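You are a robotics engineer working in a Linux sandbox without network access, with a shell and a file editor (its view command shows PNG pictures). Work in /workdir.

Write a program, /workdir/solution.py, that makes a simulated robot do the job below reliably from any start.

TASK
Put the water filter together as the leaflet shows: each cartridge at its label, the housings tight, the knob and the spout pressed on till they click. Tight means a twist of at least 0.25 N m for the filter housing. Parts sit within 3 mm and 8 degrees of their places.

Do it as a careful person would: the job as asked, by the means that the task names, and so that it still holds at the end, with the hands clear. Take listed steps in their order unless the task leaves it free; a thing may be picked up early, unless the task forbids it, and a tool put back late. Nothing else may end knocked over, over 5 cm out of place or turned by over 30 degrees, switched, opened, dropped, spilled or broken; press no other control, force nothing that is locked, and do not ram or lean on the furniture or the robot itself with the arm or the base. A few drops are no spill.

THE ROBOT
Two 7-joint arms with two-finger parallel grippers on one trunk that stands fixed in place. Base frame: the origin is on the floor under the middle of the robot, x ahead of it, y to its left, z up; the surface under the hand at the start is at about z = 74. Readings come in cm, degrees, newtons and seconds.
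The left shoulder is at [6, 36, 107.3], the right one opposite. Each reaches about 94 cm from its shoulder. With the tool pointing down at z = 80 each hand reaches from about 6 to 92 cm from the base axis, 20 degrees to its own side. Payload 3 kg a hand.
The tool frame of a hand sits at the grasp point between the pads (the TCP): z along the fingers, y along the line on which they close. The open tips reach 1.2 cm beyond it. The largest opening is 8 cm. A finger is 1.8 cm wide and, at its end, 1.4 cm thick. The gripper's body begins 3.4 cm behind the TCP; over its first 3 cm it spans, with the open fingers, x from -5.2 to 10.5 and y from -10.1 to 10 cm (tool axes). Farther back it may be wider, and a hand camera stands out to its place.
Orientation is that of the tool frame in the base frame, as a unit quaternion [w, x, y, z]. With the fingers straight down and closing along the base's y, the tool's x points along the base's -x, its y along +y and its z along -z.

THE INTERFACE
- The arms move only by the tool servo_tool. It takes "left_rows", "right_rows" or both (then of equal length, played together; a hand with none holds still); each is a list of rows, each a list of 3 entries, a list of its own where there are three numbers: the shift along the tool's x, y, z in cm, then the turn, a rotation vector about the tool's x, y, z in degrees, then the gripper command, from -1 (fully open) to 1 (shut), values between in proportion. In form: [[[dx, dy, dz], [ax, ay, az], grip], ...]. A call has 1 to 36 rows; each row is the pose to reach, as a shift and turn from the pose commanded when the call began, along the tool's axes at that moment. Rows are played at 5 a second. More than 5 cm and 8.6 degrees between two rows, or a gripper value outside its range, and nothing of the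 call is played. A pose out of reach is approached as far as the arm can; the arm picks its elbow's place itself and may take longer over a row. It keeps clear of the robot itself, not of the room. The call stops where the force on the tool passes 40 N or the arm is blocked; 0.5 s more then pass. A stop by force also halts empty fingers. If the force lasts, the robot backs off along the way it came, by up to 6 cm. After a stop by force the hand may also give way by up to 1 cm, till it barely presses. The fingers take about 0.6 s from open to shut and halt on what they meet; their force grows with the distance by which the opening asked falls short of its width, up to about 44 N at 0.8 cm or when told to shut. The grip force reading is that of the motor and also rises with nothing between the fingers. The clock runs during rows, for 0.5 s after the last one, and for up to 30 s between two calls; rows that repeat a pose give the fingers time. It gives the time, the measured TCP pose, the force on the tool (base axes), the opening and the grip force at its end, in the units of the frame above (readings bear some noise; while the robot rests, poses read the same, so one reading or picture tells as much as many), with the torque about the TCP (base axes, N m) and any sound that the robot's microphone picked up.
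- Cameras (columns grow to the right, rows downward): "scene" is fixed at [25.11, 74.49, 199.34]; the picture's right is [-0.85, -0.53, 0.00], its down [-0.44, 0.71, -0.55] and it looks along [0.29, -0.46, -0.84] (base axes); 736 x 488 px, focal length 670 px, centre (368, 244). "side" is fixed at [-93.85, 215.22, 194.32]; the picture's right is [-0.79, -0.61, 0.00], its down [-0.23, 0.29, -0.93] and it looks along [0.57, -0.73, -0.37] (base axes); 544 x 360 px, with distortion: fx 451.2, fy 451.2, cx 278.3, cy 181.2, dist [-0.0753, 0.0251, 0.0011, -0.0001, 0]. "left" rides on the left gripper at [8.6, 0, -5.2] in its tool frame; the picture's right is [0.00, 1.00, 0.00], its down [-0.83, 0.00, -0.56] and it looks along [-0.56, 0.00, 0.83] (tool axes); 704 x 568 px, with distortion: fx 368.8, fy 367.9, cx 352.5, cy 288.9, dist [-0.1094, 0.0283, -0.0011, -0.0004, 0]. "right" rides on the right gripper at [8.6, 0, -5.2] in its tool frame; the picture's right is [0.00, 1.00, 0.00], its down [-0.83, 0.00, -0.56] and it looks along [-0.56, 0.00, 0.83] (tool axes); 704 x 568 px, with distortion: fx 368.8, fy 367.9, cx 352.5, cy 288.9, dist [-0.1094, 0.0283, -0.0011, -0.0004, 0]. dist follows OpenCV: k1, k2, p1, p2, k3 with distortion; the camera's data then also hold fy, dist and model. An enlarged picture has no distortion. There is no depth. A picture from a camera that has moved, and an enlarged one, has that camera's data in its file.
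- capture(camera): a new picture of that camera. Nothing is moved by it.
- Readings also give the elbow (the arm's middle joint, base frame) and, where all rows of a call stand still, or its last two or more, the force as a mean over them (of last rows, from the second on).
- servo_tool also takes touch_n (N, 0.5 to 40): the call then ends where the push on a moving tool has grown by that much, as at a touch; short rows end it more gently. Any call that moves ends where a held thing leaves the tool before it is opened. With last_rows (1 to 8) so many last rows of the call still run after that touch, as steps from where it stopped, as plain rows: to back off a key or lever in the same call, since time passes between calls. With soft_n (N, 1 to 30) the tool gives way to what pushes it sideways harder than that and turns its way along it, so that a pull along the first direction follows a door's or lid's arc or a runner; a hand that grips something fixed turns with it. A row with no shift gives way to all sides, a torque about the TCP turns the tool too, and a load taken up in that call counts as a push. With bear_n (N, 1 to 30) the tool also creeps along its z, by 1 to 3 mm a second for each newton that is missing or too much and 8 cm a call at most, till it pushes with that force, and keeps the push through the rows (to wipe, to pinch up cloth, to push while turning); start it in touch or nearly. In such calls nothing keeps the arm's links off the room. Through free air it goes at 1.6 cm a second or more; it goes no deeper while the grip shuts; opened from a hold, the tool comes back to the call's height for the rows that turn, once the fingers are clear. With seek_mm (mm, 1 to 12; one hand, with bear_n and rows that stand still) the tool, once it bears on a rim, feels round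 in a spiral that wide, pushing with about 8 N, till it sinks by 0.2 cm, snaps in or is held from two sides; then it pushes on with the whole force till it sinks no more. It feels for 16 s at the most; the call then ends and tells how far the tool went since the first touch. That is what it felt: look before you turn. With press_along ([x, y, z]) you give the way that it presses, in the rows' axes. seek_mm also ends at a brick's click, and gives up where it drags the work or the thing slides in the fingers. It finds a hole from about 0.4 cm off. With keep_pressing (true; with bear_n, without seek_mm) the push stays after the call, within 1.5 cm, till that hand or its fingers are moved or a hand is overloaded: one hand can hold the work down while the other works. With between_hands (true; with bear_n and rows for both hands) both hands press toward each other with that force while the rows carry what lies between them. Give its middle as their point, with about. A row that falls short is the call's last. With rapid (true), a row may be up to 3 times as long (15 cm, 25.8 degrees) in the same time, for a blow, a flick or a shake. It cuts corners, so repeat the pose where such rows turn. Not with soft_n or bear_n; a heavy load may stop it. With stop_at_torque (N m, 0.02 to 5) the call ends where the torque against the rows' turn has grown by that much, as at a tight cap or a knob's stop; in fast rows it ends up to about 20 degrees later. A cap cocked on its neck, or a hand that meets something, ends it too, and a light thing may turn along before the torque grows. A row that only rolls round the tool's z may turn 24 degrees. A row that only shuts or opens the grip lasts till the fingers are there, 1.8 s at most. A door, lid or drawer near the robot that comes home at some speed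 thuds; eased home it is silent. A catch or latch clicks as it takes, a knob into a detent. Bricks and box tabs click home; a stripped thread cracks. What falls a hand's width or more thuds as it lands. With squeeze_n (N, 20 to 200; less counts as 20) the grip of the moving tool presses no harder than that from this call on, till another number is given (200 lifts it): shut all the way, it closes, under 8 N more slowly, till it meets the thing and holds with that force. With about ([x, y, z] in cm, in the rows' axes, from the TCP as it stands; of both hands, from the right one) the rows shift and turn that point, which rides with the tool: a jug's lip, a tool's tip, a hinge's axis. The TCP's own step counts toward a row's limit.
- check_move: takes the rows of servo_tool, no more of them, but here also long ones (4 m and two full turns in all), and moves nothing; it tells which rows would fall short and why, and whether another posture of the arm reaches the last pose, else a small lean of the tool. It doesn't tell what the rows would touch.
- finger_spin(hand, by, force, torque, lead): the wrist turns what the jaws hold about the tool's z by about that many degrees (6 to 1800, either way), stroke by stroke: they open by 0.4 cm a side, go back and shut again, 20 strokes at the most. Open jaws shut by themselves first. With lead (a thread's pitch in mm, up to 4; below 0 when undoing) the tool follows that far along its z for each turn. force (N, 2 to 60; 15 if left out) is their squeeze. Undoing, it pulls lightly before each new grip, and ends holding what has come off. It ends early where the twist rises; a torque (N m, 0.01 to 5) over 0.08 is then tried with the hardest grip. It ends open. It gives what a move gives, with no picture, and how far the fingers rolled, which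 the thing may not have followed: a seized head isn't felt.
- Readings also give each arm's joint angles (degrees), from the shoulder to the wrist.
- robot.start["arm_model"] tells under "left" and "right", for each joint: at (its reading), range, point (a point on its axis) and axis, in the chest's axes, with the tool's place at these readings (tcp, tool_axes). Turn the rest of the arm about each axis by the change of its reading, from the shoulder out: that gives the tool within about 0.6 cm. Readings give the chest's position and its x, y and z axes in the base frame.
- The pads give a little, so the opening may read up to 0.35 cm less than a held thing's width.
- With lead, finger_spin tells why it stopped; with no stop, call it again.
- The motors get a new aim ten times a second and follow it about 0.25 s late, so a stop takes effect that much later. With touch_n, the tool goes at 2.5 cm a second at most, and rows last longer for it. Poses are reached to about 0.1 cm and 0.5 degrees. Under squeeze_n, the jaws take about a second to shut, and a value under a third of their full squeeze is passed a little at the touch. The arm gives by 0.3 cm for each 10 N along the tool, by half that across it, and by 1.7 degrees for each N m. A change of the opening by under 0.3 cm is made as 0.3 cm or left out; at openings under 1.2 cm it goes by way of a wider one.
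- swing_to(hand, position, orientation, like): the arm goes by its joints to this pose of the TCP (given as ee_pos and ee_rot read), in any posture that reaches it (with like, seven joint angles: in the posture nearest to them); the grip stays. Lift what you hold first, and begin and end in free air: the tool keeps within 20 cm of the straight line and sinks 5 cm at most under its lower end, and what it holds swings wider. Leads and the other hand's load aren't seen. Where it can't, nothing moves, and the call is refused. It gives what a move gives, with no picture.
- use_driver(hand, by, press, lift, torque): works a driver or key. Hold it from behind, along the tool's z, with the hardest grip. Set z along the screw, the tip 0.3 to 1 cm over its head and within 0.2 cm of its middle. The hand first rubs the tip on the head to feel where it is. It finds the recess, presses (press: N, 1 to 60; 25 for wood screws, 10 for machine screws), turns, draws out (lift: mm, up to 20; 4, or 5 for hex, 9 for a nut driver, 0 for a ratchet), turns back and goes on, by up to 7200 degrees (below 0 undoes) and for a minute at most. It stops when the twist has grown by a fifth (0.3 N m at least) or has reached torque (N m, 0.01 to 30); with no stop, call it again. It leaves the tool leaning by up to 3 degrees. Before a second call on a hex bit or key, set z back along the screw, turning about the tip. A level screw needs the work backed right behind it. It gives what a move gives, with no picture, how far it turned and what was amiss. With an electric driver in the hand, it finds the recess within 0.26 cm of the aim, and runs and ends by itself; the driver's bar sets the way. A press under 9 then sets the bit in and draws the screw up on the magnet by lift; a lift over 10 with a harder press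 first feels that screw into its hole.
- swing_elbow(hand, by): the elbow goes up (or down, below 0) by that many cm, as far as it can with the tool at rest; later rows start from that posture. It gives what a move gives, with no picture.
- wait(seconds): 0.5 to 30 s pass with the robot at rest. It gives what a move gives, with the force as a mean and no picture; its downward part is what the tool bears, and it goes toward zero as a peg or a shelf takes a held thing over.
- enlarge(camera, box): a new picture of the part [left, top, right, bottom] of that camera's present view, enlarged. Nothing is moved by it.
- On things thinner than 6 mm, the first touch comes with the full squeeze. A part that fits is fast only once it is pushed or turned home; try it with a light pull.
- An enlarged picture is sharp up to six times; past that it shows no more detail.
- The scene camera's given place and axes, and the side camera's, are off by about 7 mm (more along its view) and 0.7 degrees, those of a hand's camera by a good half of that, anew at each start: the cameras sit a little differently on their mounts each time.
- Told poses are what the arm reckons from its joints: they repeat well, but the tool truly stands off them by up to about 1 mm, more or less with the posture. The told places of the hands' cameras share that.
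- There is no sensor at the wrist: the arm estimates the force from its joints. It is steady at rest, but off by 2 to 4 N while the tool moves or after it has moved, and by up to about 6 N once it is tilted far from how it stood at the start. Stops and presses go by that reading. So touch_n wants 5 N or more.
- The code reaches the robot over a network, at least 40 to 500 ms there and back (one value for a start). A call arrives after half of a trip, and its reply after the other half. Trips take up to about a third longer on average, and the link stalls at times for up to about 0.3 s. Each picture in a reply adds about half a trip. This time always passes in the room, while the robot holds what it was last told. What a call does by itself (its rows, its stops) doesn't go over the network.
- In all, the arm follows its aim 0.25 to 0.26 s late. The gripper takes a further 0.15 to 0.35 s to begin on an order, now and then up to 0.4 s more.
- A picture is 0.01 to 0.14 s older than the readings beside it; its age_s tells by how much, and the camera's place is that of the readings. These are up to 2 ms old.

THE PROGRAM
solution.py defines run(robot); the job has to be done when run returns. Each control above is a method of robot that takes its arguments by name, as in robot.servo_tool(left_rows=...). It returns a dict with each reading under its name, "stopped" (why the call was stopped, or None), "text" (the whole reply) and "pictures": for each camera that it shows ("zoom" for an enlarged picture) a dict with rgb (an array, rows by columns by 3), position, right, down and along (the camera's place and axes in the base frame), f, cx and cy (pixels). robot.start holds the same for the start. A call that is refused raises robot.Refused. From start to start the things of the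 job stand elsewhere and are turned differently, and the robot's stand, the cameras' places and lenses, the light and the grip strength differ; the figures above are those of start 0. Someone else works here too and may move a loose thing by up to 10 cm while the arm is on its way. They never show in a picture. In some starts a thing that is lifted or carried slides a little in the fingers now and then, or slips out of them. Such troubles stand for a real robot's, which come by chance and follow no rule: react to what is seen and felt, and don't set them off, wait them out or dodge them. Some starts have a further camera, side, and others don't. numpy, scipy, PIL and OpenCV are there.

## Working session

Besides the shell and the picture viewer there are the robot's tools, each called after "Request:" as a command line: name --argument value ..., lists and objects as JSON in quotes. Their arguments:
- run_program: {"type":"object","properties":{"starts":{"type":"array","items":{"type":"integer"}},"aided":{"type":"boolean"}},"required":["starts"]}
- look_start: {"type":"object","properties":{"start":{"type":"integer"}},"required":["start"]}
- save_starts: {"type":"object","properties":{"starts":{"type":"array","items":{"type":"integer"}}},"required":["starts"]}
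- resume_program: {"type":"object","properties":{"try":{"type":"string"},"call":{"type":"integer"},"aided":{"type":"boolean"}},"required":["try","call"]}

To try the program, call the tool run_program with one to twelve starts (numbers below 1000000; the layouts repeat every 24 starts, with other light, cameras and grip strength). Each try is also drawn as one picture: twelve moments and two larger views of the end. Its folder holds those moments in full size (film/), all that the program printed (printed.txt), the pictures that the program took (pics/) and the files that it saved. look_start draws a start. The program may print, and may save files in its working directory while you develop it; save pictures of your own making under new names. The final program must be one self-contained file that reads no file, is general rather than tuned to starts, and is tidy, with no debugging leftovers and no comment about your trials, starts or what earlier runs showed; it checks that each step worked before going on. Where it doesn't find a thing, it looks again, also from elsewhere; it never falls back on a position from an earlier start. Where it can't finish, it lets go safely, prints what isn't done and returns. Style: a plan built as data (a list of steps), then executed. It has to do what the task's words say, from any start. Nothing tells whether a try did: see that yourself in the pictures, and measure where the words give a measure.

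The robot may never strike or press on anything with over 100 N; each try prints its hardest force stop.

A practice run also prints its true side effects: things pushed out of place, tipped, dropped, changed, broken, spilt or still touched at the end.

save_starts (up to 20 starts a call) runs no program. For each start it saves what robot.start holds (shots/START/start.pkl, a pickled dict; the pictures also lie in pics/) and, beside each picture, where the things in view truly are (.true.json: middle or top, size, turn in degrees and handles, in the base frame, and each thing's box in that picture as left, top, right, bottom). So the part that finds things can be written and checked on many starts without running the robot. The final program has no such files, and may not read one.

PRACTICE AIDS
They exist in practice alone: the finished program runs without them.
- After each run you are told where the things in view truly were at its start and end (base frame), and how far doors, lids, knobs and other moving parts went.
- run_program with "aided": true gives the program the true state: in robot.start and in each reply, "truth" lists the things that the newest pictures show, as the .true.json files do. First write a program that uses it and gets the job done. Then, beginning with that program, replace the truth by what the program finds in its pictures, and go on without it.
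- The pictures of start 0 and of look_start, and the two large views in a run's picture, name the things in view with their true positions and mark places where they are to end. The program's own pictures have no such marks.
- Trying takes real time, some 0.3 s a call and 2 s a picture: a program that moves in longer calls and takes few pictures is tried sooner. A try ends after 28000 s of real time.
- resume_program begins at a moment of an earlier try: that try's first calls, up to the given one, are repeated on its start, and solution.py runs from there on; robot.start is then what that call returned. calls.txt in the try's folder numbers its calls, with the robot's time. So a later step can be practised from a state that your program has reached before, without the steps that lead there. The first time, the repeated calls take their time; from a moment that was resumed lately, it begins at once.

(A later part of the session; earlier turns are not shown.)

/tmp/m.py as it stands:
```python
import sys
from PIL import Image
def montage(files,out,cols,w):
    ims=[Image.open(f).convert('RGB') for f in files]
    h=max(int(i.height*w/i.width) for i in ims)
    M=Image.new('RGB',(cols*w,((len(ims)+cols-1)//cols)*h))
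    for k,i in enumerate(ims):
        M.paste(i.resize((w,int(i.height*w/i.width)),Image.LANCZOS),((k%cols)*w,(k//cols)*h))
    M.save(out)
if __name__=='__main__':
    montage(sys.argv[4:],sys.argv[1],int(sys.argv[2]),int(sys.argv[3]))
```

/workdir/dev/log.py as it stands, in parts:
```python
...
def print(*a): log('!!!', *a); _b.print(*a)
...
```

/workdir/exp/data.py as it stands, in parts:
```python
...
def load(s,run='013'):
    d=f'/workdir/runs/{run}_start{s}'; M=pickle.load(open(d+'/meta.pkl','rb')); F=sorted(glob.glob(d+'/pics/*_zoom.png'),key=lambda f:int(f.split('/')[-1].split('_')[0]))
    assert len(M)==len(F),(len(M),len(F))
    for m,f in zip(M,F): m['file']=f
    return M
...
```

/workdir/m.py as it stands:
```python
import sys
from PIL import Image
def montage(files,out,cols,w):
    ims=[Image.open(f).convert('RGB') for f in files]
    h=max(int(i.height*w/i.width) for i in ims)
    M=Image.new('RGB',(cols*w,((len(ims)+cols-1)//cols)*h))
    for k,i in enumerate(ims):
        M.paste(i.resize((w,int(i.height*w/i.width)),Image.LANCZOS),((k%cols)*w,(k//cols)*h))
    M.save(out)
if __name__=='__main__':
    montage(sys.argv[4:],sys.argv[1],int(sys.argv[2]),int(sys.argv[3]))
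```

```bash
cd /workdir; cat src/70_planning.py src/40_shapes.py; cat dev/log.py dev/show.sh dev/t_seals.py dev/t_drop.py build.sh
```

```text
# ------------------------------------------------------------------------------------ planning

RISES = (0, 2.5, 6)
TWISTS = np.arange(0, 360, 7.5)
STROKE = 1.6            # in radii of the part that is rolled


class Grip(NamedTuple):
    """The tool's pose in a part's axes, how far the fingers open for it, and how ill it serves."""
    pose: Pose
    opening: float
    cost: float = 0.0


class Move(NamedTuple):
    """One arm meets a part at one pose of its tool, opened so far, and leaves it at another."""
    cost: float
    arm: Arm
    part: Thing
    opening: float
    pick: Pose
    put: Pose


def about_z(pose, twists):
    """The stack of this pose turned about z by each angle."""
    turns = turn(np.outer(twists, Z))
    return Pose(turns @ pose.p, turns @ pose.R)


def grips(kind, final):
    """The grips that keep the hand's body off a part; with final, only those from which it can be fitted."""
    pitches = np.arange(-kind.slant, kind.slant + 1, 10)
    opening = 2 * kind.radius + 1.4
    if kind is SPOUT:
        return [Grip(Pose(SPOUT_GRIP, tool_axes(-90, pitch)), opening) for pitch in pitches]
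    if kind is SEAL:
        across = [Grip(Pose((kind.holds[0] + abs(pitch) / 75) * Z, tool_axes(0, pitch)), opening - 0.5) for pitch in pitches]
        return across + [Grip(Pose(np.array([0, side * SEAL_WALL, hold]), DOWN), 1.6, 8 + 3 * hold) for side in (-1, 1) for hold in kind.holds]
    options = product(pitches, kind.holds[:1], (0,)) if final else product(
        range(-180, 180, 10), kind.holds, (0, 0.5, 0.9) if kind.half < 2 else (0, 0.8))
    found = [Grip(Pose(hold * Z, tool_axes(0, pitch)).nudged(np.array([0, 0, -back, 0, 0, 0])), opening,
                  5 * back * abs(np.sin(np.radians(pitch))) * (kind.half > 2))
             for pitch, hold, back in options if hold * np.cos(np.radians(pitch)) + back < max(1.0, 2 * kind.half)]
    if 1 < kind.half < 2 and not final:
        found.append(Grip(Pose(-0.3 * X, np.stack([Y, Z, X], 1)), opening))
    return [grip for grip in found if clearances(*carried(stack([grip.pose]), BODY_BALLS), kind.solids).min() > -0.1]


def best_picks(arm, part, options, solids):
    """For each grip that the arm can take: its cost, the grip and the tool's pose; the cheapest first."""
    kind = part.shape
    ends = [part.pose, Pose(part.pose.p, part.pose.R @ DOWN)][:1 + kind.reversible]
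    found = {}
    for end, (number, grip) in product(ends, enumerate(options)):
        local = about_z(grip.pose, [0] if kind is SPOUT else TWISTS)
        places, turns = end.place(local.p), end.R @ local.R
        for k in np.flatnonzero((turns[:, 2, 2] < -0.45) & (abs(turns[:, 2, 1]) < 0.52)):
            found.setdefault(grip.opening, []).append((number, Pose(places[k], turns[k])))
    picks = []
    for opening, some in found.items():
        poses = stack([pose for _, pose in some])
        costs = arm.strain(poses, solids, opening, RISES) + 6 * abs(poses.R[:, 2, 1]) + (arm.chain.twist(poses) / 120) ** 2
        picks += [(cost + options[number].cost, number, pose) for cost, (number, pose) in zip(costs, some) if cost < np.inf]
    best = {}
    for cost, number, pose in sorted(picks, key=lambda pick: pick[0]):
        best.setdefault(number, (cost, options[number], pose))
    return list(best.values())


def fittings(arm, kind, grip, seat, solids):
    """The tool's poses that put a part so gripped at its seat, and their costs; the camera should face the labels."""
    local = about_z(grip.pose, [0] if kind is SPOUT else TWISTS)
    poses = Pose(seat.place(local.p), seat.R @ local.R)
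    clear = poses.shifted(3 * Z) if grip.opening < 2 else poses
    return poses, arm.strain(clear, solids, grip.opening - 0.5, RISES) + 1.5 * (1 + poses.R[:, :, 0] @ seat.R[:, 1])


def stagings(arm, kind, grip, places, solids):
    """The tool's poses that set a part so gripped on the table, standing if that can be, and their costs."""
    slack = 26 if kind.half < 2 else 2
    poses, costs = [], []
    for lean in range(-70, 71, 10):
        part = Pose(0 * Z, tool_axes(0, lean)).times(grip.pose.inverse())
        tilt = angle_between(part.R[:, 2], Z)
        tilt = min(tilt, 180 - tilt) if kind.reversible else tilt
        if min(tilt, abs(tilt - 90)) <= slack and (tilt < 45 or not kind.hole):
            height = TABLE - part.place(kind.balls[:, :3])[:, 2].min()
            for place, twist in product(places, TWISTS[::2]):
                poses.append(Pose(np.append(place[:2], height) - turn(twist * Z) @ (part.p * (1, 1, 0)), tool_axes(twist, lean)))
                crosswise = abs((turn(twist * Z) @ part.R[:, 2])[0])
                costs.append(place[2] + (tilt / 10 if tilt < 45 else 12 + abs(tilt - 90) / 10 + 3 * crosswise))
    if not poses:
        return None, np.array([np.inf])
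    poses = stack(poses)
    return poses, arm.strain(poses, solids, grip.opening, RISES[::2]) + costs + (arm.chain.twist(poses) / 150) ** 2


def free_places(scene, part):
    """A few roomy places on the table for both arms to reach: x, y and a cost."""
    places = lattice(np.arange(42, 56, 3), np.arange(-16, 17, 4), (TABLE + 1.5,))
    room = np.min([gaps for solid in scene.solids(part) if (gaps := solid.distance(places)).max() > 2], 0)
    places[:, 2] = 6 * ramp(room, 12, 5) + length(places[:, :2] - (48, 0)) / 12
    return places[np.argsort(places[:, 2] + 99 * (room < 4.5))[:2]]


def carrying_moves(scene, arm, part, options, endings):
    """Moves that begin with one of these grips and end at the best of the poses that endings gives for it."""
    solids, found = scene.solids(part), []
    for cost, grip, pick in best_picks(arm, part, options, solids):
        if all(cost < move.cost - 1 for move in found):
            puts, costs = endings(grip, solids)
            k = costs.argmin()
            if costs[k] < np.inf:
                found.append(Move(cost + costs[k], arm, part, grip.opening, pick, puts.item(k)))
    return found


def mending_moves(scene, arm, part, seat):
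    """The fingers at the low and the high side of a seal that lies askew on its neck, and then on either side of the neck."""
    off = (part.pose.p - seat.p) * (1, 1, 0)
    if part.shape is not SEAL or length(off) > 2.2:
        return []
    opening, low = 2 * SEAL.radius + 0.8, unit(off + 3 * part.pose.R[:, 2] * (1, 1, 0))
    picks = Pose(np.tile([*part.pose.p[:2], BASE_TOP + TIP + 0.15], (len(TWISTS), 1)), turn(np.outer(TWISTS, Z)) @ DOWN)
    costs = arm.strain(picks, scene.solids(part), opening, RISES) + 15 * abs(picks.R[:, :, 0] @ low)
    k = (costs + (arm.chain.twist(picks) / 120) ** 2).argmin()
    return [Move(costs[k], arm, part, opening, picks.item(k), picks.item(k).shifted(-off))] if costs[k] < np.inf else []


def moves_to_seat(scene, arm, part, seat):
    return carrying_moves(scene, arm, part, grips(part.shape, True),
                          lambda grip, solids: fittings(arm, part.shape, grip, seat, solids))


def moves_to_table(scene, arm, part, seat):
    places = free_places(scene, part)
    return carrying_moves(scene, arm, part, grips(part.shape, False),
                          lambda grip, solids: stagings(arm, part.shape, grip, places, solids))


def strokes_to_grip(scene, arm, part, way):
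    """How many strokes roll a lying part along way till it can be gripped; None if it meets something first."""
    kind, solids = part.shape, scene.solids(part)
    now = clearances(*carried(stack([level(0, 0, 0)]), part.balls), solids)[0]
    for strokes in range(1, 6):
        rolled = Thing(kind, part.pose.shifted(strokes * STROKE / 2 * kind.radius * way))
        if (clearances(*carried(stack([level(0, 0, 0)]), rolled.balls), solids)[0] < np.minimum(now, 0) - 0.4).any():
            return None
        if best_picks(arm, rolled, grips(kind, False), solids):
            return strokes
    return None


def fingertips_at(points):
    """The stack of tool poses, leaning and turned in many ways, that put the lowest corner of the shut fingers at these points."""
    leans = [0 * Z] + [lean * heading(side) for lean in (20, 35, 50) for side in range(0, 360, 30)]
    turns = np.array([turn(lean) @ tool_axes(twist) for lean, twist in product(leans, TWISTS[::2])])
    corners = (turns @ (np.tanh(-10 * turns[:, 2]) * (0.9, 1.3, TIP))[..., None])[..., 0]
    return Pose(np.vstack([point - corners for point in points]), np.tile(turns, (len(points), 1, 1)))


def rolling_moves(scene, arm, part, seat):
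    """Strokes of the fingertips over a lying part that roll it out of a tight place."""
    kind, axis, solids, found = part.shape, part.pose.R[:, 2], scene.solids(part), []
    if kind.half < 2 or abs(axis[2]) > 0.3:
        return found
    for way in np.outer((1, -1), unit(np.cross(Z, axis))):
        strokes = strokes_to_grip(scene, arm, part, way)
        if strokes is None:
            continue
        picks = fingertips_at(part.pose.p + kind.radius * (0.95 * Z - 0.3 * way) + np.outer((-0.4, 0, 0.4), kind.half * axis))
        puts = picks.shifted(STROKE * kind.radius * way)
        costs = arm.strain(picks, solids, 0, RISES) + 2 * abs(picks.R[:, :, 1] @ way) + abs(part.pose.local(picks.p)[:, 2]) / 2
        live = costs < np.inf
        costs[live] += arm.strain(puts.item(live), solids, 0, RISES) if live.any() else 0
        k = costs.argmin()
        if costs[k] < np.inf:
            found.append(Move(costs[k] + 5 * strokes, arm, part, 0, picks.item(k), puts.item(k)))
    return found


def viewpoints(arm, points, solids, hiding, count):
    """Poses from which the arm's camera sees these points well, from different sides."""
    target = points.mean(0)
    options = lattice((21, 27, 35, 45), np.arange(-90, 136, 22.5), (15, 30, 45))
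    poses = stack([viewpoint(target, *option) for option in options])
    eyes = poses.p + poses.R @ CAMERA_PLACE
    costs = arm.strain(poses, solids, FULL_OPENING) + options[:, 0] / 6 + abs(options[:, 2] - 32) / 20 + (options[:, 1] / 90) ** 2
    costs[clearances(*carried(poses, finger_balls(FULL_OPENING)), solids).min(1) < 2.5] = np.inf
    for k in np.flatnonzero(costs < np.inf):
        costs[k] += 10 * (1 - unhidden(points, eyes[k], hiding).mean())
    chosen = []
    while len(chosen) < count and costs.min() < np.inf:
        k = costs.argmin()
        chosen.append(poses.item(k))
        costs = costs + 8 * ramp(angle_between(eyes - target, eyes[k] - target), 42, 10)
    return chosen


# ---------------------------------------------------------------------------- what stands about

TABLE = 74.0
BOARD_TOP = TABLE + 1.2
PEG_SHOULDER = TABLE + 2.1
BASE_TOP = TABLE + 3.5

# The base's axes: x along it toward the spout's end, y away from the labels, z from its top.
NECKS = [np.array([x, 0.0, 0.0]) for x in (-12.0, -3.5, 5.0)]
LABELS = [neck - 4.7 * Y for neck in NECKS]
STEM = np.array([12.5, 3.6, 0.0])
SOCKET = np.array([12.5, -2.8, 0.0])
HOLDER = np.array([7.5, -2.2, 0.0])
SLOPE = np.array([0.0, 9.6, 26.5])


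@dataclass(eq=False)
class Shape:
    """How a thing looks and what room it takes, in its own axes."""
    name: str
    skin: Skin
    outline: Callable
    solids: list


def frame(half_x, half_y, step=2.5):
    """Points along the sides of a level rectangle."""
    xs, ys = (np.linspace(-half, half, int(2 * half / step) + 2) for half in (half_x, half_y))
    return np.vstack([lattice(xs, (-half_y, half_y), (0,)), lattice((-half_x, half_x), ys[1:-1], (0,))])


def rectangle(middle, half_x, half_y, step):
    corners = np.array([(-1, -1, 0), (1, -1, 0), (1, 1, 0), (-1, 1, 0)]) * (half_x, half_y, 0) + middle
    return join([segment(corners[k - 1], corners[k], round(2 * (half_y, half_x)[k % 2] / step) + 2) for k in range(4)])


def board(name, solids):
    skin = skin_of(patch([frame(11.2, 9.2), frame(11.2, 9.2) * 0.8], Z, PINE, 1), patch(frame(13, 11), Z, NOT_PINE, 0.6))
    return Shape(name, skin, lambda eye: rectangle(0, 12, 10, 1), [block((-12, -10, -1.2), (12, 10, 0)), *solids])


ROOM = Shape(
    "room",
    skin_of(*[patch(np.vstack([lattice(np.arange(-55, -3, 3), side * np.array([0.7, 2]), (0,)),
                               lattice(side * np.array([-0.7, -2]), np.r_[3:30:2, 92:115:2], (0,))]), Z, colour, 1)
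              for side, colour in ((1, WOOD), (-1, PALE))]),
    lambda eye: join([segment(-55 * X, 0 * X, 40), segment(0 * Y, 118 * Y, 80)]),
    [block((-82, -9, -50), (9, 200, 0)), block((0.8, -9, -50), (50, 200, 200)), block((-150, -50, -50), (9, -0.8, 200))])

LEAFLET = Shape(
    "leaflet",
    skin_of(patch([x * X + 0.04 * SLOPE for x in np.linspace(-20.3, 20.3, 15)], Z, WHITE, 1),
            patch(lattice(np.linspace(-20, 20, 15), (-0.8, -2), (0,)), Z, WOOD, 0.7),
            *[patch([side * x * X + share * SLOPE for side in (-1, 1) for share in np.arange(0.03, 0.4, 0.05)], Z, colour, 0.6)
              for x, colour in ((19, WHITE), (20.5, WHITE), (22, TINTED))]),
    lambda eye: join([segment(-21 * X, 21 * X, 40), *[segment(x * X, x * X + SLOPE, 20) for x in (-21, 21)]]),
    [block((-21, 0, 0), (21, length(SLOPE), 0)).moved(Pose(foot * Y, swing(Y, SLOPE * (1, side, 1))))
     for foot, side in ((0, 1), (2 * SLOPE[1], -1))] + [block((-21, 4.8, 0), (21, 14.4, 13))])

BASE = Shape(
    "base",
    skin_of(patch(frame(15.3, 5.9), Z, WHITE, 1), patch(frame(17, 7.5), Z, TINTED, 0.6),
            patch(lattice(np.linspace(-14, 9, 12), (-3.3,), (0,)), Z, WHITE, 0.3),
            patch([label + (x, y, 0) for label in LABELS for x in (-3.1, 0, 3.1) for y in (-0.6, 0.6)], Z, TINTED, 0.5),
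            patch(frame(19, 10) - 3.5 * Z, Z, WOOD, 0.5)),
    lambda eye: join([rectangle(label, 3.5, 0.89, 0.55) for label in LABELS]),
    [block((-16, -6.5, -3.5), (16, 6.5, 0)), post(STEM, 0.4, 1.6), post(SOCKET, 1.08, 2.2),
     *[post(neck, radius, height) for neck in NECKS for radius, height in ((2.33, 1.3), (0.5, 2.8))]])

SEAL_BOARD = board("seal board", [post((x, -5, 0), *size) for x in (-8.5, 0, 8.5) for size in ((2.72, 0.9), (2.2, 1.25))])
SPOUT_BOARD = board("spout board", [post(HOLDER, 1.1, 3.5)])


# ===== development logging =====
import time as _time, pickle as _pickle, traceback as _tb, os as _os, builtins as _b
np.set_printoptions(precision=2, suppress=True, linewidth=200)
_LOG = open('log.txt', 'w'); _S = dict(clock=0, n=0, calls=0, truth={}, meta=[], job=None, quiet=0); _T0 = _time.time()
_NAMES = {'housing': 'filter housing', 'knob': 'flow knob', 'collar': 'spout collar', 'seal': 'housing seal', 'spout': 'swivel spout', 'base': 'filter base'}
def log(*a): _b.print('%5.0f c%-4d' % (_S['clock'], _S['calls']), *a, file=_LOG); _LOG.flush()
def print(*a): log('!!!', *a); _b.print(*a)
def _true(name, p):
    c = [t for t in _S['truth'].get(_NAMES.get(name, name), [])]
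    if not c: return ''
    t = min(c, key=lambda t: length(np.array(t['centre']) - p))
    return 'TRUE d %s tilt %s yaw %s' % (np.array(t['centre']) - p, t.get('tilt'), t.get('yaw'))
class _Robot:
    def __init__(s, r): s._r = r; s.start = r.start; s.Refused = r.Refused
    def __getattr__(s, name):
        def call(**k):
            r = getattr(s._r, name)(**k); _S['calls'] += 1; _S['clock'] = r.get('clock', _S['clock'])
            if r.get('truth'):
                T = {}
                for t in r['truth']: T.setdefault(t['name'], []).append(t)
                _S['truth'].update(T)
            if name != 'check_move' and 'left_joint angles' in r: _S['q'] = {h: np.round(r[h + '_joint angles']) for h in ('left', 'right')}
            if name == 'check_move' and 'fall short' in r['text']: log('     check_move', len(list(k.values())[0]), _S['q'][list(k)[0][:-5]], r['text'][:400])
            if name in ('swing_elbow', 'swing_to'): log('    ', name, k['hand'], np.round(r[k['hand'] + '_joint angles']), r['stopped'] or '')
            if name in ('servo_tool', 'finger_spin', 'wait'):
                opts = {a: (np.round(b, 2).tolist() if a == 'press_along' else b) for a, b in k.items() if not a.endswith('rows')}
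                h = k.get('hand') or ('left' if 'left_rows' in k else 'right' if 'right_rows' in k else _S.get('h', 'left')); _S['h'] = h
                extra = [l for l in r['text'].split('\n') if any(w in l for w in ('heard', 'since the', 'reach', 'rolled', 'short'))]
                if opts and name != 'wait' or r['stopped'] or extra or r[h + '_gripper_force'] > .25 and name == 'wait':
                    log('    ', name[:5], h[0], opts, np.array(r[h + '_ee_pos']), 'F', r[h + '_force'], 'w', r[h + '_gripper_width'], 'gf', r[h + '_gripper_force'], (r['stopped'] or '')[:90], *[e[:150] for e in extra])
            return r
        return call
def _wrap(owner, name, before=None, after=None):
    f = getattr(owner, name) if not isinstance(owner, dict) else owner[name]
    def g(*a, **k):
        if before: before(*a, **k)
        t = _time.process_time(); r = f(*a, **k)
        if after: after(r, _time.process_time() - t, *a, **k)
        return r
    if isinstance(owner, dict): owner[name] = g
    else: setattr(owner, name, g)
def _looked(v, t, arm):
    v.number = _S['calls']; j = _S['job']
    _S['meta'].append(dict(call=v.number, hand=arm.name, told=tuple(v.told), f=v.focal, middle=v.middle, pose=tuple(arm.pose), width=arm.width, mount=arm.mount.copy(), white=arm.white,
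        held=arm.held and (arm.held.shape.name, tuple(arm.held.pose)), truth=dict(_S['truth']), tag=_S.get('tag'),
        fixtures={k.name: tuple(p) for k, p in j.scene.fixtures.items()}, loose=[(p.shape.name, tuple(p.pose)) for p in j.scene.loose], fitted=[(p.shape.name, tuple(p.pose)) for p in j.scene.fitted]))
    _pickle.dump(_S['meta'], open('meta.pkl', 'wb'))
_wrap(Arm, 'look', after=_looked)
def _draw(tag, views, pose, outline):
    for v in views[:2]:
        im = np.clip((v.rgb - 5) * (200 / np.percentile(v.rgb, 98)), 0, 255).astype('u1'); im[v.open == 0] = im[v.open == 0] * .8
        for q in v.project(pose.place(outline(pose.local(v.pose.p))[0])):
            if abs(q).max() < 3000: cv2.circle(im, (int(q[0] * 16), int(q[1] * 16)), 18, (255, 0, 255), -1, cv2.LINE_AA, 4)
        cv2.putText(im, '%d %s' % (v.number, tag), (5, 25), 0, .8, (255, 255, 0), 2)
        cv2.imwrite('d%04d_%s.jpg' % (v.number, tag), im[:, :, ::-1])
def _fitted(r, t, pose, outline, views, spread, reaches, *a, **k):
    caller = _tb.extract_stack(limit=4)[-3].name
    if caller == '<genexpr>': caller = _tb.extract_stack(limit=5)[-4].name
    if caller in ('refit', 'refit_fixtures'): return
    name = next((s.name for s in [BASE, *STOCK] if s.outline is outline), '?'); R = k['hub'].R if 'hub' in k else np.eye(3)
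    log('  fit', caller, name, [v.number for v in views[:3]], 'share %.2f' % r[1], 'moved', (r[0].p - pose.p) @ R, turn_vector(r[0].R @ pose.R.T) @ R, 'at', r[0].p, _true(name, r[0].place((0, -3.6, 0) if name == 'spout' else (0, 0, 0))),
        ('yaw %.1f' % bearing(r[0].R[:, 0])) if name in ('base', 'spout') else '')
    if len(views) < 3: _draw(caller + '_' + name.split()[0], views, r[0], outline)
_wrap(globals(), 'fit_outline', after=_fitted)
def _parts(r, t, scene, views):
    log('parts (%.0f s cpu, total %.0f)' % (t, _time.process_time()))
    for p in scene.loose: log('    ', p.shape.name, p.pose.p, 'tilt %.0f' % p.tilt, _true(p.shape.name, p.pose.p))
_wrap(Scene, 'find_parts', after=_parts)
def _tracked(r, t, scene, p, views):
    log('  track', p.shape.name, p.pose.p, 'tilt %.0f' % p.tilt, _true(p.shape.name, p.pose.p), '%.1fs' % t); _draw('track', views, p.pose, p.shape.outline)
_wrap(Scene, 'track', after=_tracked)
def _chosen(r, t, *a):
    make, m, step = r
    if m is None: return log('  move none')
    f = lambda p: 'tw %d lean %d' % (m.arm.chain.twist(p), angle_between(p.R[:, 2], -Z))
    log('  move', make.__name__, step.name[-1], m.arm.name, m.part.shape.name, m.part.pose.p, 'cost %.1f pick[%s] put[%s]' % (m.cost, f(m.pick), f(m.put)), m.put.p, '%.1fs' % t)
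_wrap(Job, 'choose', after=_chosen)
_wrap(Job, 'carry_out', before=lambda j, s: (log('=====', s[0].name, 'real %.0f cpu %.0f' % (_time.time() - _T0, _time.process_time())), _S.update(tag=s[0].name)))
_wrap(Job, '__init__', after=lambda r, t, j, robot: _S.update(job=j))
_wrap(Job, 'calibrate', after=lambda r, t, j, arm: log('mount', arm.name, arm.mount))
_travel = Arm.travel
def _travel_logged(arm, *a, **k):
    try: return _travel(arm, *a, **k)
    except Setback as e: log('  travel failed:', e); raise
Arm.travel = _travel_logged
_run = run
def run(robot):
    try: _run(_Robot(robot))
    except BaseException: log(_tb.format_exc()); raise
    finally: log('END real %.0f cpu %.0f' % (_time.time() - _T0, _time.process_time()))
#!/bin/bash
# condensed log
awk '/===== /{f=1} f' $1/log.txt | grep -v -E "swing_elbow|^ *[0-9]+ c[0-9]+ {7,9}(hous|sed|carb|min|knob|coll|spout|seal)|judged_spout|fit track_base|parts \(|fit calibrate|mount|travel failed|check_move|'touch_n': 9" | sed -e 's/F \[[^]]*\]//' -e "s/{'seconds': 0.5}//" -e 's/stopped in row/STOP/' -e 's/(right hand): the force.*//' -e 's/(left hand): the force.*//' -e 's/; the commanded pose.*//' -e 's/  */ /g' | awk '/wait l|wait r/{printf ",%s", $NF; next} /squeeze_n.: 200/{for(i=1;i<NF;i++) if($i=="w") printf " %s:%s",$(i+1),$(i+3); next} /fit check_seat seal/{if($2==last) next; last=$2} /fit confirm/{printf "\n%s %s confirm %s",$1,$2,$8; next} / move /{if($0~/ move / && !seen){seen=1; next} seen=0} {printf "\n%s", $0}' | cut -c1-${2:-200}
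def _run(robot):
    job = Job(robot); job.carry_out(PLAN[:3]); log('DONE', job.done)
    job.inspect(job.arms[0], Thing(SEAL, job.scene.base), None)
    for t in _S['truth']['housing seal']: log('FINAL', job.scene.base.local(np.array(t['centre'])), t['tilt'])
# fault injection: lets go of the held part at a random moment of a carry
_rng = np.random.default_rng(); _DROP = dict(left=3, kinds=(SEAL,), chance=.6)
_line_up = Job.line_up
def _line_up_faulty(job, arm, put, step):
    global _rng
    if _DROP['left'] and arm.held.shape in _DROP['kinds'] and _rng.random() < _DROP['chance']:
        _DROP['left'] -= 1
        seat, hover = level(*step.seat + step.rest * Z), (step.entry - step.rest + 1.5) * Z
        goal = job.scene.base.times(aim(arm, put, seat)).shifted(hover)
        way = arm.route(arm.pose, goal, job.scene.solids()); poses = arm.along([arm.pose] + way, 2.5, 7.5)
        mode = _rng.choice(['way', 'way', 'near']); k = _rng.integers(1, len(poses)) if mode == 'way' else len(poses)
        arm.play(poses[:k])
        if mode == 'near': arm.line(goal.shifted(np.r_[_rng.normal(size=2) * .6, 0]))
        o = arm.opening; arm.grip(arm.width + .6); arm.pause(1); arm.grip(o)
        log('######## DROP', mode, arm.pose.p, 'base-local', job.scene.base.local(arm.pose.p))
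    return _line_up(job, arm, put, step)
Job.line_up = _line_up_faulty
#!/bin/bash
# usage: build.sh [dev tail files]
cd /workdir; cat src/*.py > lib.py; cat lib.py "$@" > solution.py
```

```bash
cd /workdir; cat dev/t_exp2.py; cat src/10_geometry.py | sed -n 1,130p; ls shots | head -30; ls runs/025_start24 | head -30
```

```text
def tr(name, p):
    c = _S['truth'].get(_NAMES.get(name, name), [])
    t = min(c, key=lambda t: length(np.array(t['centre']) - p)); return np.array(t['centre']), t['tilt']
def creep(job):
    sc = job.scene; arm = job.arms[0]; rng = np.random.default_rng(int(sc.base.p[0] * 10))
    for part in [p for p in sc.loose if p.shape is SEAL]:
      try:
        sc.track(part, job.inspect(arm, part, part)); home = tr('seal', part.pose.p)[0]
        for o in rng.permutation([5.72, 5.70, 5.68, 5.66, 5.64, 5.62, 5.58, 5.5, 5.3, 5.0]):
            R = tool_axes(rng.uniform(-25, 25)); mv = Move(0, arm, part, Pose(part.pose.p + .2 * Z, R), None)
            arm.opening = 6.7; arm.travel(mv.pick.shifted(6 * Z), sc.solids()); sc.confirm(part, arm.look()); pick = Pose(part.pose.p + .2 * Z, R)
            arm.line(pick, step=1); arm.settle(pick); arm.grip(o, squeeze_n=200); rec = []; t0 = _S['clock']
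            def note(): t = tr('seal', arm.pose.p); rec.append('%.1fs %.2f/%.1f/[%.1f]' % (_S['clock'] - t0, arm.width, arm.read('gripper_force'), arm.pose.p[2] - t[0][2]))
            note()
            if arm.read('gripper_force') < 20:
                arm.robot.servo_tool
                for rows in ([.5, 1.3, 2.5], [5, 8, 5, 2.5, 1.6], [1.6] * 3, [1.6] * 6, [1.6] * 6):
                    arm.reply = arm.robot.servo_tool(**arm.rows([pick.shifted(z * Z) for z in rows])); note()
                    if arm.pose.p[2] - tr('seal', arm.pose.p)[0][2] > 1.35: break
                else: arm.line(pick.shifted(max(arm.pose.p[2] - tr('seal', arm.pose.p)[0][2] - .1, 0) * Z), step=.5)
            arm.grip(6.7); arm.line(pick.shifted(6 * Z), step=1.5); c, tilt = tr('seal', pick.p)
            log('#### cmd %.2f' % o, *rec, 'end', c - home, tilt)
            if tilt > 2 or length(c - home) > .45: break
      except Setback as e:
        log('SETBACK', e); job.recover()
def _run(robot):
    job = Job(robot); job.survey(); creep(job)

# ------------------------------------------------------------------------------------ geometry

X, Y, Z = np.eye(3)
DOWN = np.diag([-1.0, 1.0, -1.0])


class Setback(Exception):
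    """A step did not go as planned; it may work after a new look."""


def length(v):
    return np.linalg.norm(v, axis=-1)


def unit(v):
    return v / np.maximum(length(v), 1e-9)[..., None]


def turn(vector):
    """The rotation matrix of a rotation vector."""
    return Rotation.from_rotvec(vector, degrees=True).as_matrix()


def turn_vector(matrix):
    return Rotation.from_matrix(matrix).as_rotvec(degrees=True)


def angle_between(a, b):
    return np.degrees(np.arctan2(length(np.cross(a, b)), np.sum(a * b, axis=-1)))


def swing(a, b):
    """The shortest rotation that takes direction a to direction b."""
    return turn(unit(np.cross(a, b) + 1e-8 * X) * angle_between(a, b))


def heading(degrees):
    return np.array([np.cos(np.radians(degrees)), np.sin(np.radians(degrees)), 0.0])


def bearing(v):
    return np.degrees(np.arctan2(v[..., 1], v[..., 0]))


def wrap(degrees, middle=0.0):
    return (degrees - middle + 180) % 360 - 180 + middle


def lattice(*axes):
    return np.array(list(product(*axes)), float)


class Pose(NamedTuple):
    """A place p and axes R (its columns); both may be stacks."""
    p: np.ndarray
    R: np.ndarray

    def place(self, local):
        return self.p + np.asarray(local, float) @ self.R.T

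    def local(self, points):
        return (points - self.p) @ self.R

    def times(self, other):
        return Pose(self.place(other.p), self.R @ other.R)

    def inverse(self):
        return Pose(-self.p @ self.R, self.R.T)

    def shifted(self, shift):
        return Pose(self.p + shift, self.R)

    def item(self, index):
        return Pose(self.p[index], self.R[index])

    def nudged(self, change):
        """Shifted and turned along its own axes by six numbers."""
        return self.times(Pose(change[:3], turn(change[3:6])))


def level(x, y, z, yaw=0.0):
    return Pose(np.array([x, y, z], float), turn(yaw * Z))


def stack(poses):
    return Pose(np.array([pose.p for pose in poses]), np.array([pose.R for pose in poses]))


class Cylinder(NamedTuple):
    centre: np.ndarray
    axis: np.ndarray
    radius: float
    half: float

    def moved(self, pose):
        return Cylinder(pose.place(self.centre), pose.R @ self.axis, self.radius, self.half)

    def distance(self, points):
        offset = points - self.centre
        along = offset @ self.axis
        side = np.sqrt(np.maximum((offset ** 2).sum(-1) - along ** 2, 0)) - self.radius
        end = np.abs(along) - self.half
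        return np.hypot(np.maximum(side, 0), np.maximum(end, 0)) + np.minimum(np.maximum(side, end), 0)


class Box(NamedTuple):
    pose: Pose
    half: tuple

    def moved(self, pose):
        return Box(pose.times(self.pose), self.half)

    def distance(self, points):
        out = np.abs(self.pose.local(points)) - self.half
        return length(np.maximum(out, 0)) + np.minimum(out.max(-1), 0)


def block(low, high):
    low, high = np.array(low, float), np.array(high, float)
    return Box(level(*(low + high) / 2), (high - low) / 2)


def post(foot, radius, height):
    return Cylinder(np.array(foot, float) + height / 2 * Z, Z, radius, height / 2)


def rod(start, end, radius):
    return Cylinder((start + end) / 2, unit(end - start), radius, length(end - start) / 2)

0
1
10
11
2
3
4
5
6
7
8
9
calls.txt
d0079_track.jpg
d0082_track.jpg
d0085_confirm_seal.jpg
d0093_see_held_seal.jpg
d0101_see_held_seal.jpg
d0150_track.jpg
d0154_track.jpg
d0157_confirm_seal.jpg
d0172_check_seat_seal.jpg
d0172_track_base_base.jpg
d0176_check_seat_seal.jpg
d0176_track_base_base.jpg
d0179_track.jpg
d0182_track.jpg
d0185_confirm_seal.jpg
d0196_see_held_seal.jpg
d0203_see_held_seal.jpg
d0252_track.jpg
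d0255_track.jpg
d0258_confirm_seal.jpg
d0268_see_held_seal.jpg
d0271_see_held_seal.jpg
d0271_track_base_base.jpg
d0273_see_held_seal.jpg
d0323_track.jpg
d0329_track.jpg
d0332_confirm_seal.jpg
d0347_check_seat_seal.jpg
d0347_track_base_base.jpg
```

```bash
cd /workdir; ls shots/0 shots/0/pics 2>/dev/null | head -30; python3 m.py v/a.png 3 600 $(for s in 0 1 2 3 4 5 6 7 8 9 10 11; do ls shots/$s/pics/*scene.png shots/$s/*scene.png 2>/dev/null | head -1; done)
```

```text
shots/0:
pics
start.pkl

shots/0/pics:
000_left.json
000_left.png
000_left.true.json
000_right.json
000_right.png
000_right.true.json
000_scene.json
000_scene.png
000_scene.true.json
000_side.json
000_side.png
000_side.true.json
```

View /workdir/v/a.png

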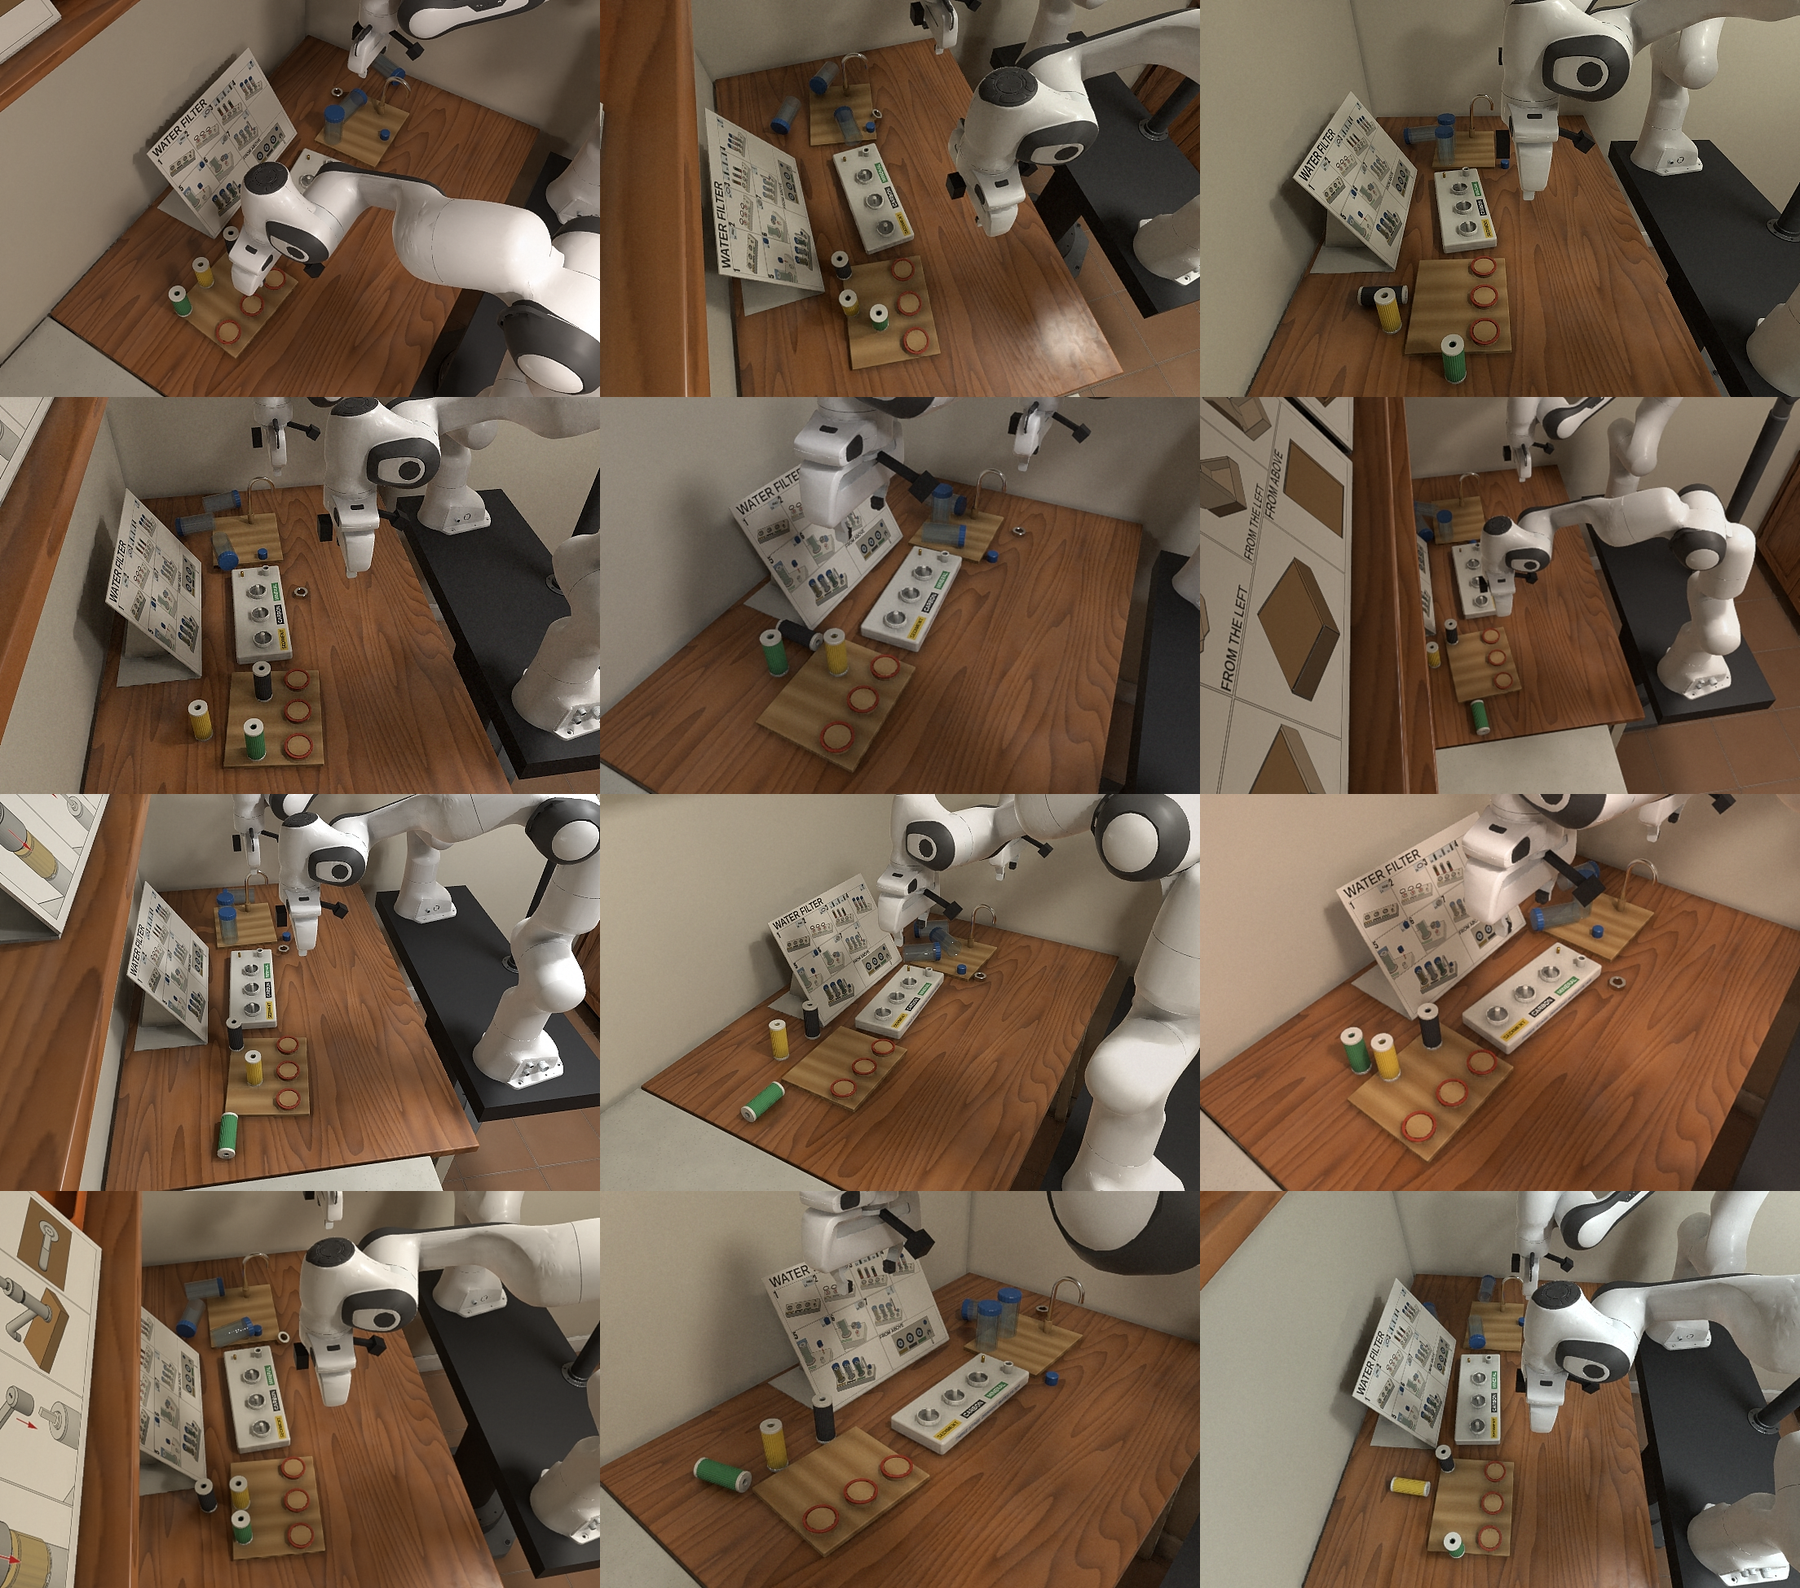

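```bash
cd /workdir; python3 -c "
import json
for t in json.load(open('shots/2/pics/000_scene.true.json')): print(t)
" | cut -c1-400; grep -n "class View" -A75 src/30_vision.py | head -120
```

```text
time_s
things
31:class View:
32-    """One undistorted picture of a hand's camera.
33-
34-    Its tones are log red over green, log blue over green and log green, against the white of
35-    the camera's first picture.
36-    """
37-
38-    def __init__(self, picture, arm):
39-        left, _, right = np.linalg.svd(np.array([picture["right"], picture["down"], picture["along"]]).T)
40-        self.told, self.arm, self.tool = Pose(np.array(picture["position"]), left @ right), arm, arm.pose
41-        self.focal, self.middle = picture["f"], np.array([picture["cx"], picture["cy"]]) - 0.5
42-        self.rgb = cv2.GaussianBlur(picture["rgb"].astype(np.float32), (0, 0), 0.6) + 5
43-        self.size = np.array(self.rgb.shape[1::-1])
44-        self.update()
45-        if arm.white is None:
46-            logs = np.log(self.rgb).reshape(-1, 3)
47-            arm.white = np.median(logs[np.argsort(logs[:, 2])[int(0.96 * len(logs)):int(0.99 * len(logs))]], 0)
48-        self.open = np.ones(self.rgb.shape[:2], np.uint8)
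49-        fingers = finger_balls(arm.width)[:, :3] * (1.25, 1, 1)
50-        for side, (low, high) in product((-1, 1), ((-1.2, 2), (-4, -1))):
51-            piece = fingers[(side * fingers[:, 1] > 0) & (low < fingers[:, 2]) & (fingers[:, 2] < high)]
52-            self.cover(arm.pose.place(piece), 0.2)
53-        self.cover(arm.pose.place(lattice((-2, 2.2), (-10, 10), (-3.4,))), 0.1)
54-
55-    def update(self):
56-        self.pose = self.told.nudged(self.arm.mount)
57-
58-    def project(self, points):
59-        local = self.pose.local(points)
60-        return local[..., :2] * (self.focal / np.maximum(local[..., 2:], 0.5)) + self.middle
61-
62-    def cover(self, points, margin):
63-        """Sets aside the pixels in and round the outline of these points."""
64-        if len(points):
65-            hull = cv2.convexHull(np.clip(self.project(points), -2e4, 2e4).astype(np.int32))
66-            scale = self.focal / length(points - self.pose.p).mean()
67-            cv2.fillConvexPoly(self.open, hull, 0)
68-            cv2.polylines(self.open, [hull], True, 0, max(1, int(2 * margin * scale)))
69-
70-    def without(self, bodies):
71-        """The same picture with these sets of points set aside."""
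72-        view = copy(self)
73-        view.shares, view.open = self.shares, self.open.copy()
74-        for points in bodies:
75-            if (self.pose.local(points)[:, 2] > 1).all():
76-                view.cover(points, 0.15)
77-        return view
78-
79-    def shows(self, pixels):
80-        index = np.clip(pixels + 0.5, 0, self.size - 1).astype(int)
81-        return (np.abs(pixels - self.size / 2) < self.size / 2 - 4).all(-1) & (self.open[index[..., 1], index[..., 0]] > 0)
82-
83-    def colours(self, pixels):
84-        flat = pixels.reshape(-1, 2).astype(np.float32)
85-        grid = np.resize(flat, (len(flat) // 512 + 1, 512, 2))
86-        colours = cv2.remap(self.rgb, grid, None, cv2.INTER_LINEAR, borderMode=cv2.BORDER_REPLICATE)
87-        return colours.reshape(-1, 3)[:len(flat)].reshape(*pixels.shape[:-1], 3)
88-
89-    def tones(self, points):
90-        """The tones at these points, and which of them are in sight."""
91-        pixels = self.project(points)
92-        return (np.log(self.colours(pixels)) - self.arm.white) @ TO_TONES, self.shows(pixels)
93-
94-    @cached_property
95-    def shares(self):
96-        tones = (np.log(self.rgb) - self.arm.white) @ TO_TONES
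97-        return np.stack([(255 * share).astype(np.uint8) for share in colour_shares(tones)], -1)
98-
99-    def shades(self, points, colours):
100-        """How far these points show the colours asked for, and which of them are in sight."""
101-        pixels = self.project(points)
102-        index = np.clip(pixels + 0.5, 0, self.size - 1).astype(int)
103-        return self.shares[index[..., 1], index[..., 0], colours] / 255, self.shows(pixels)
104-
105-    def edges(self, points, tangents, reach):
106-        """The nearest strong edge across each outline point, averaged along its tangent's length.
```

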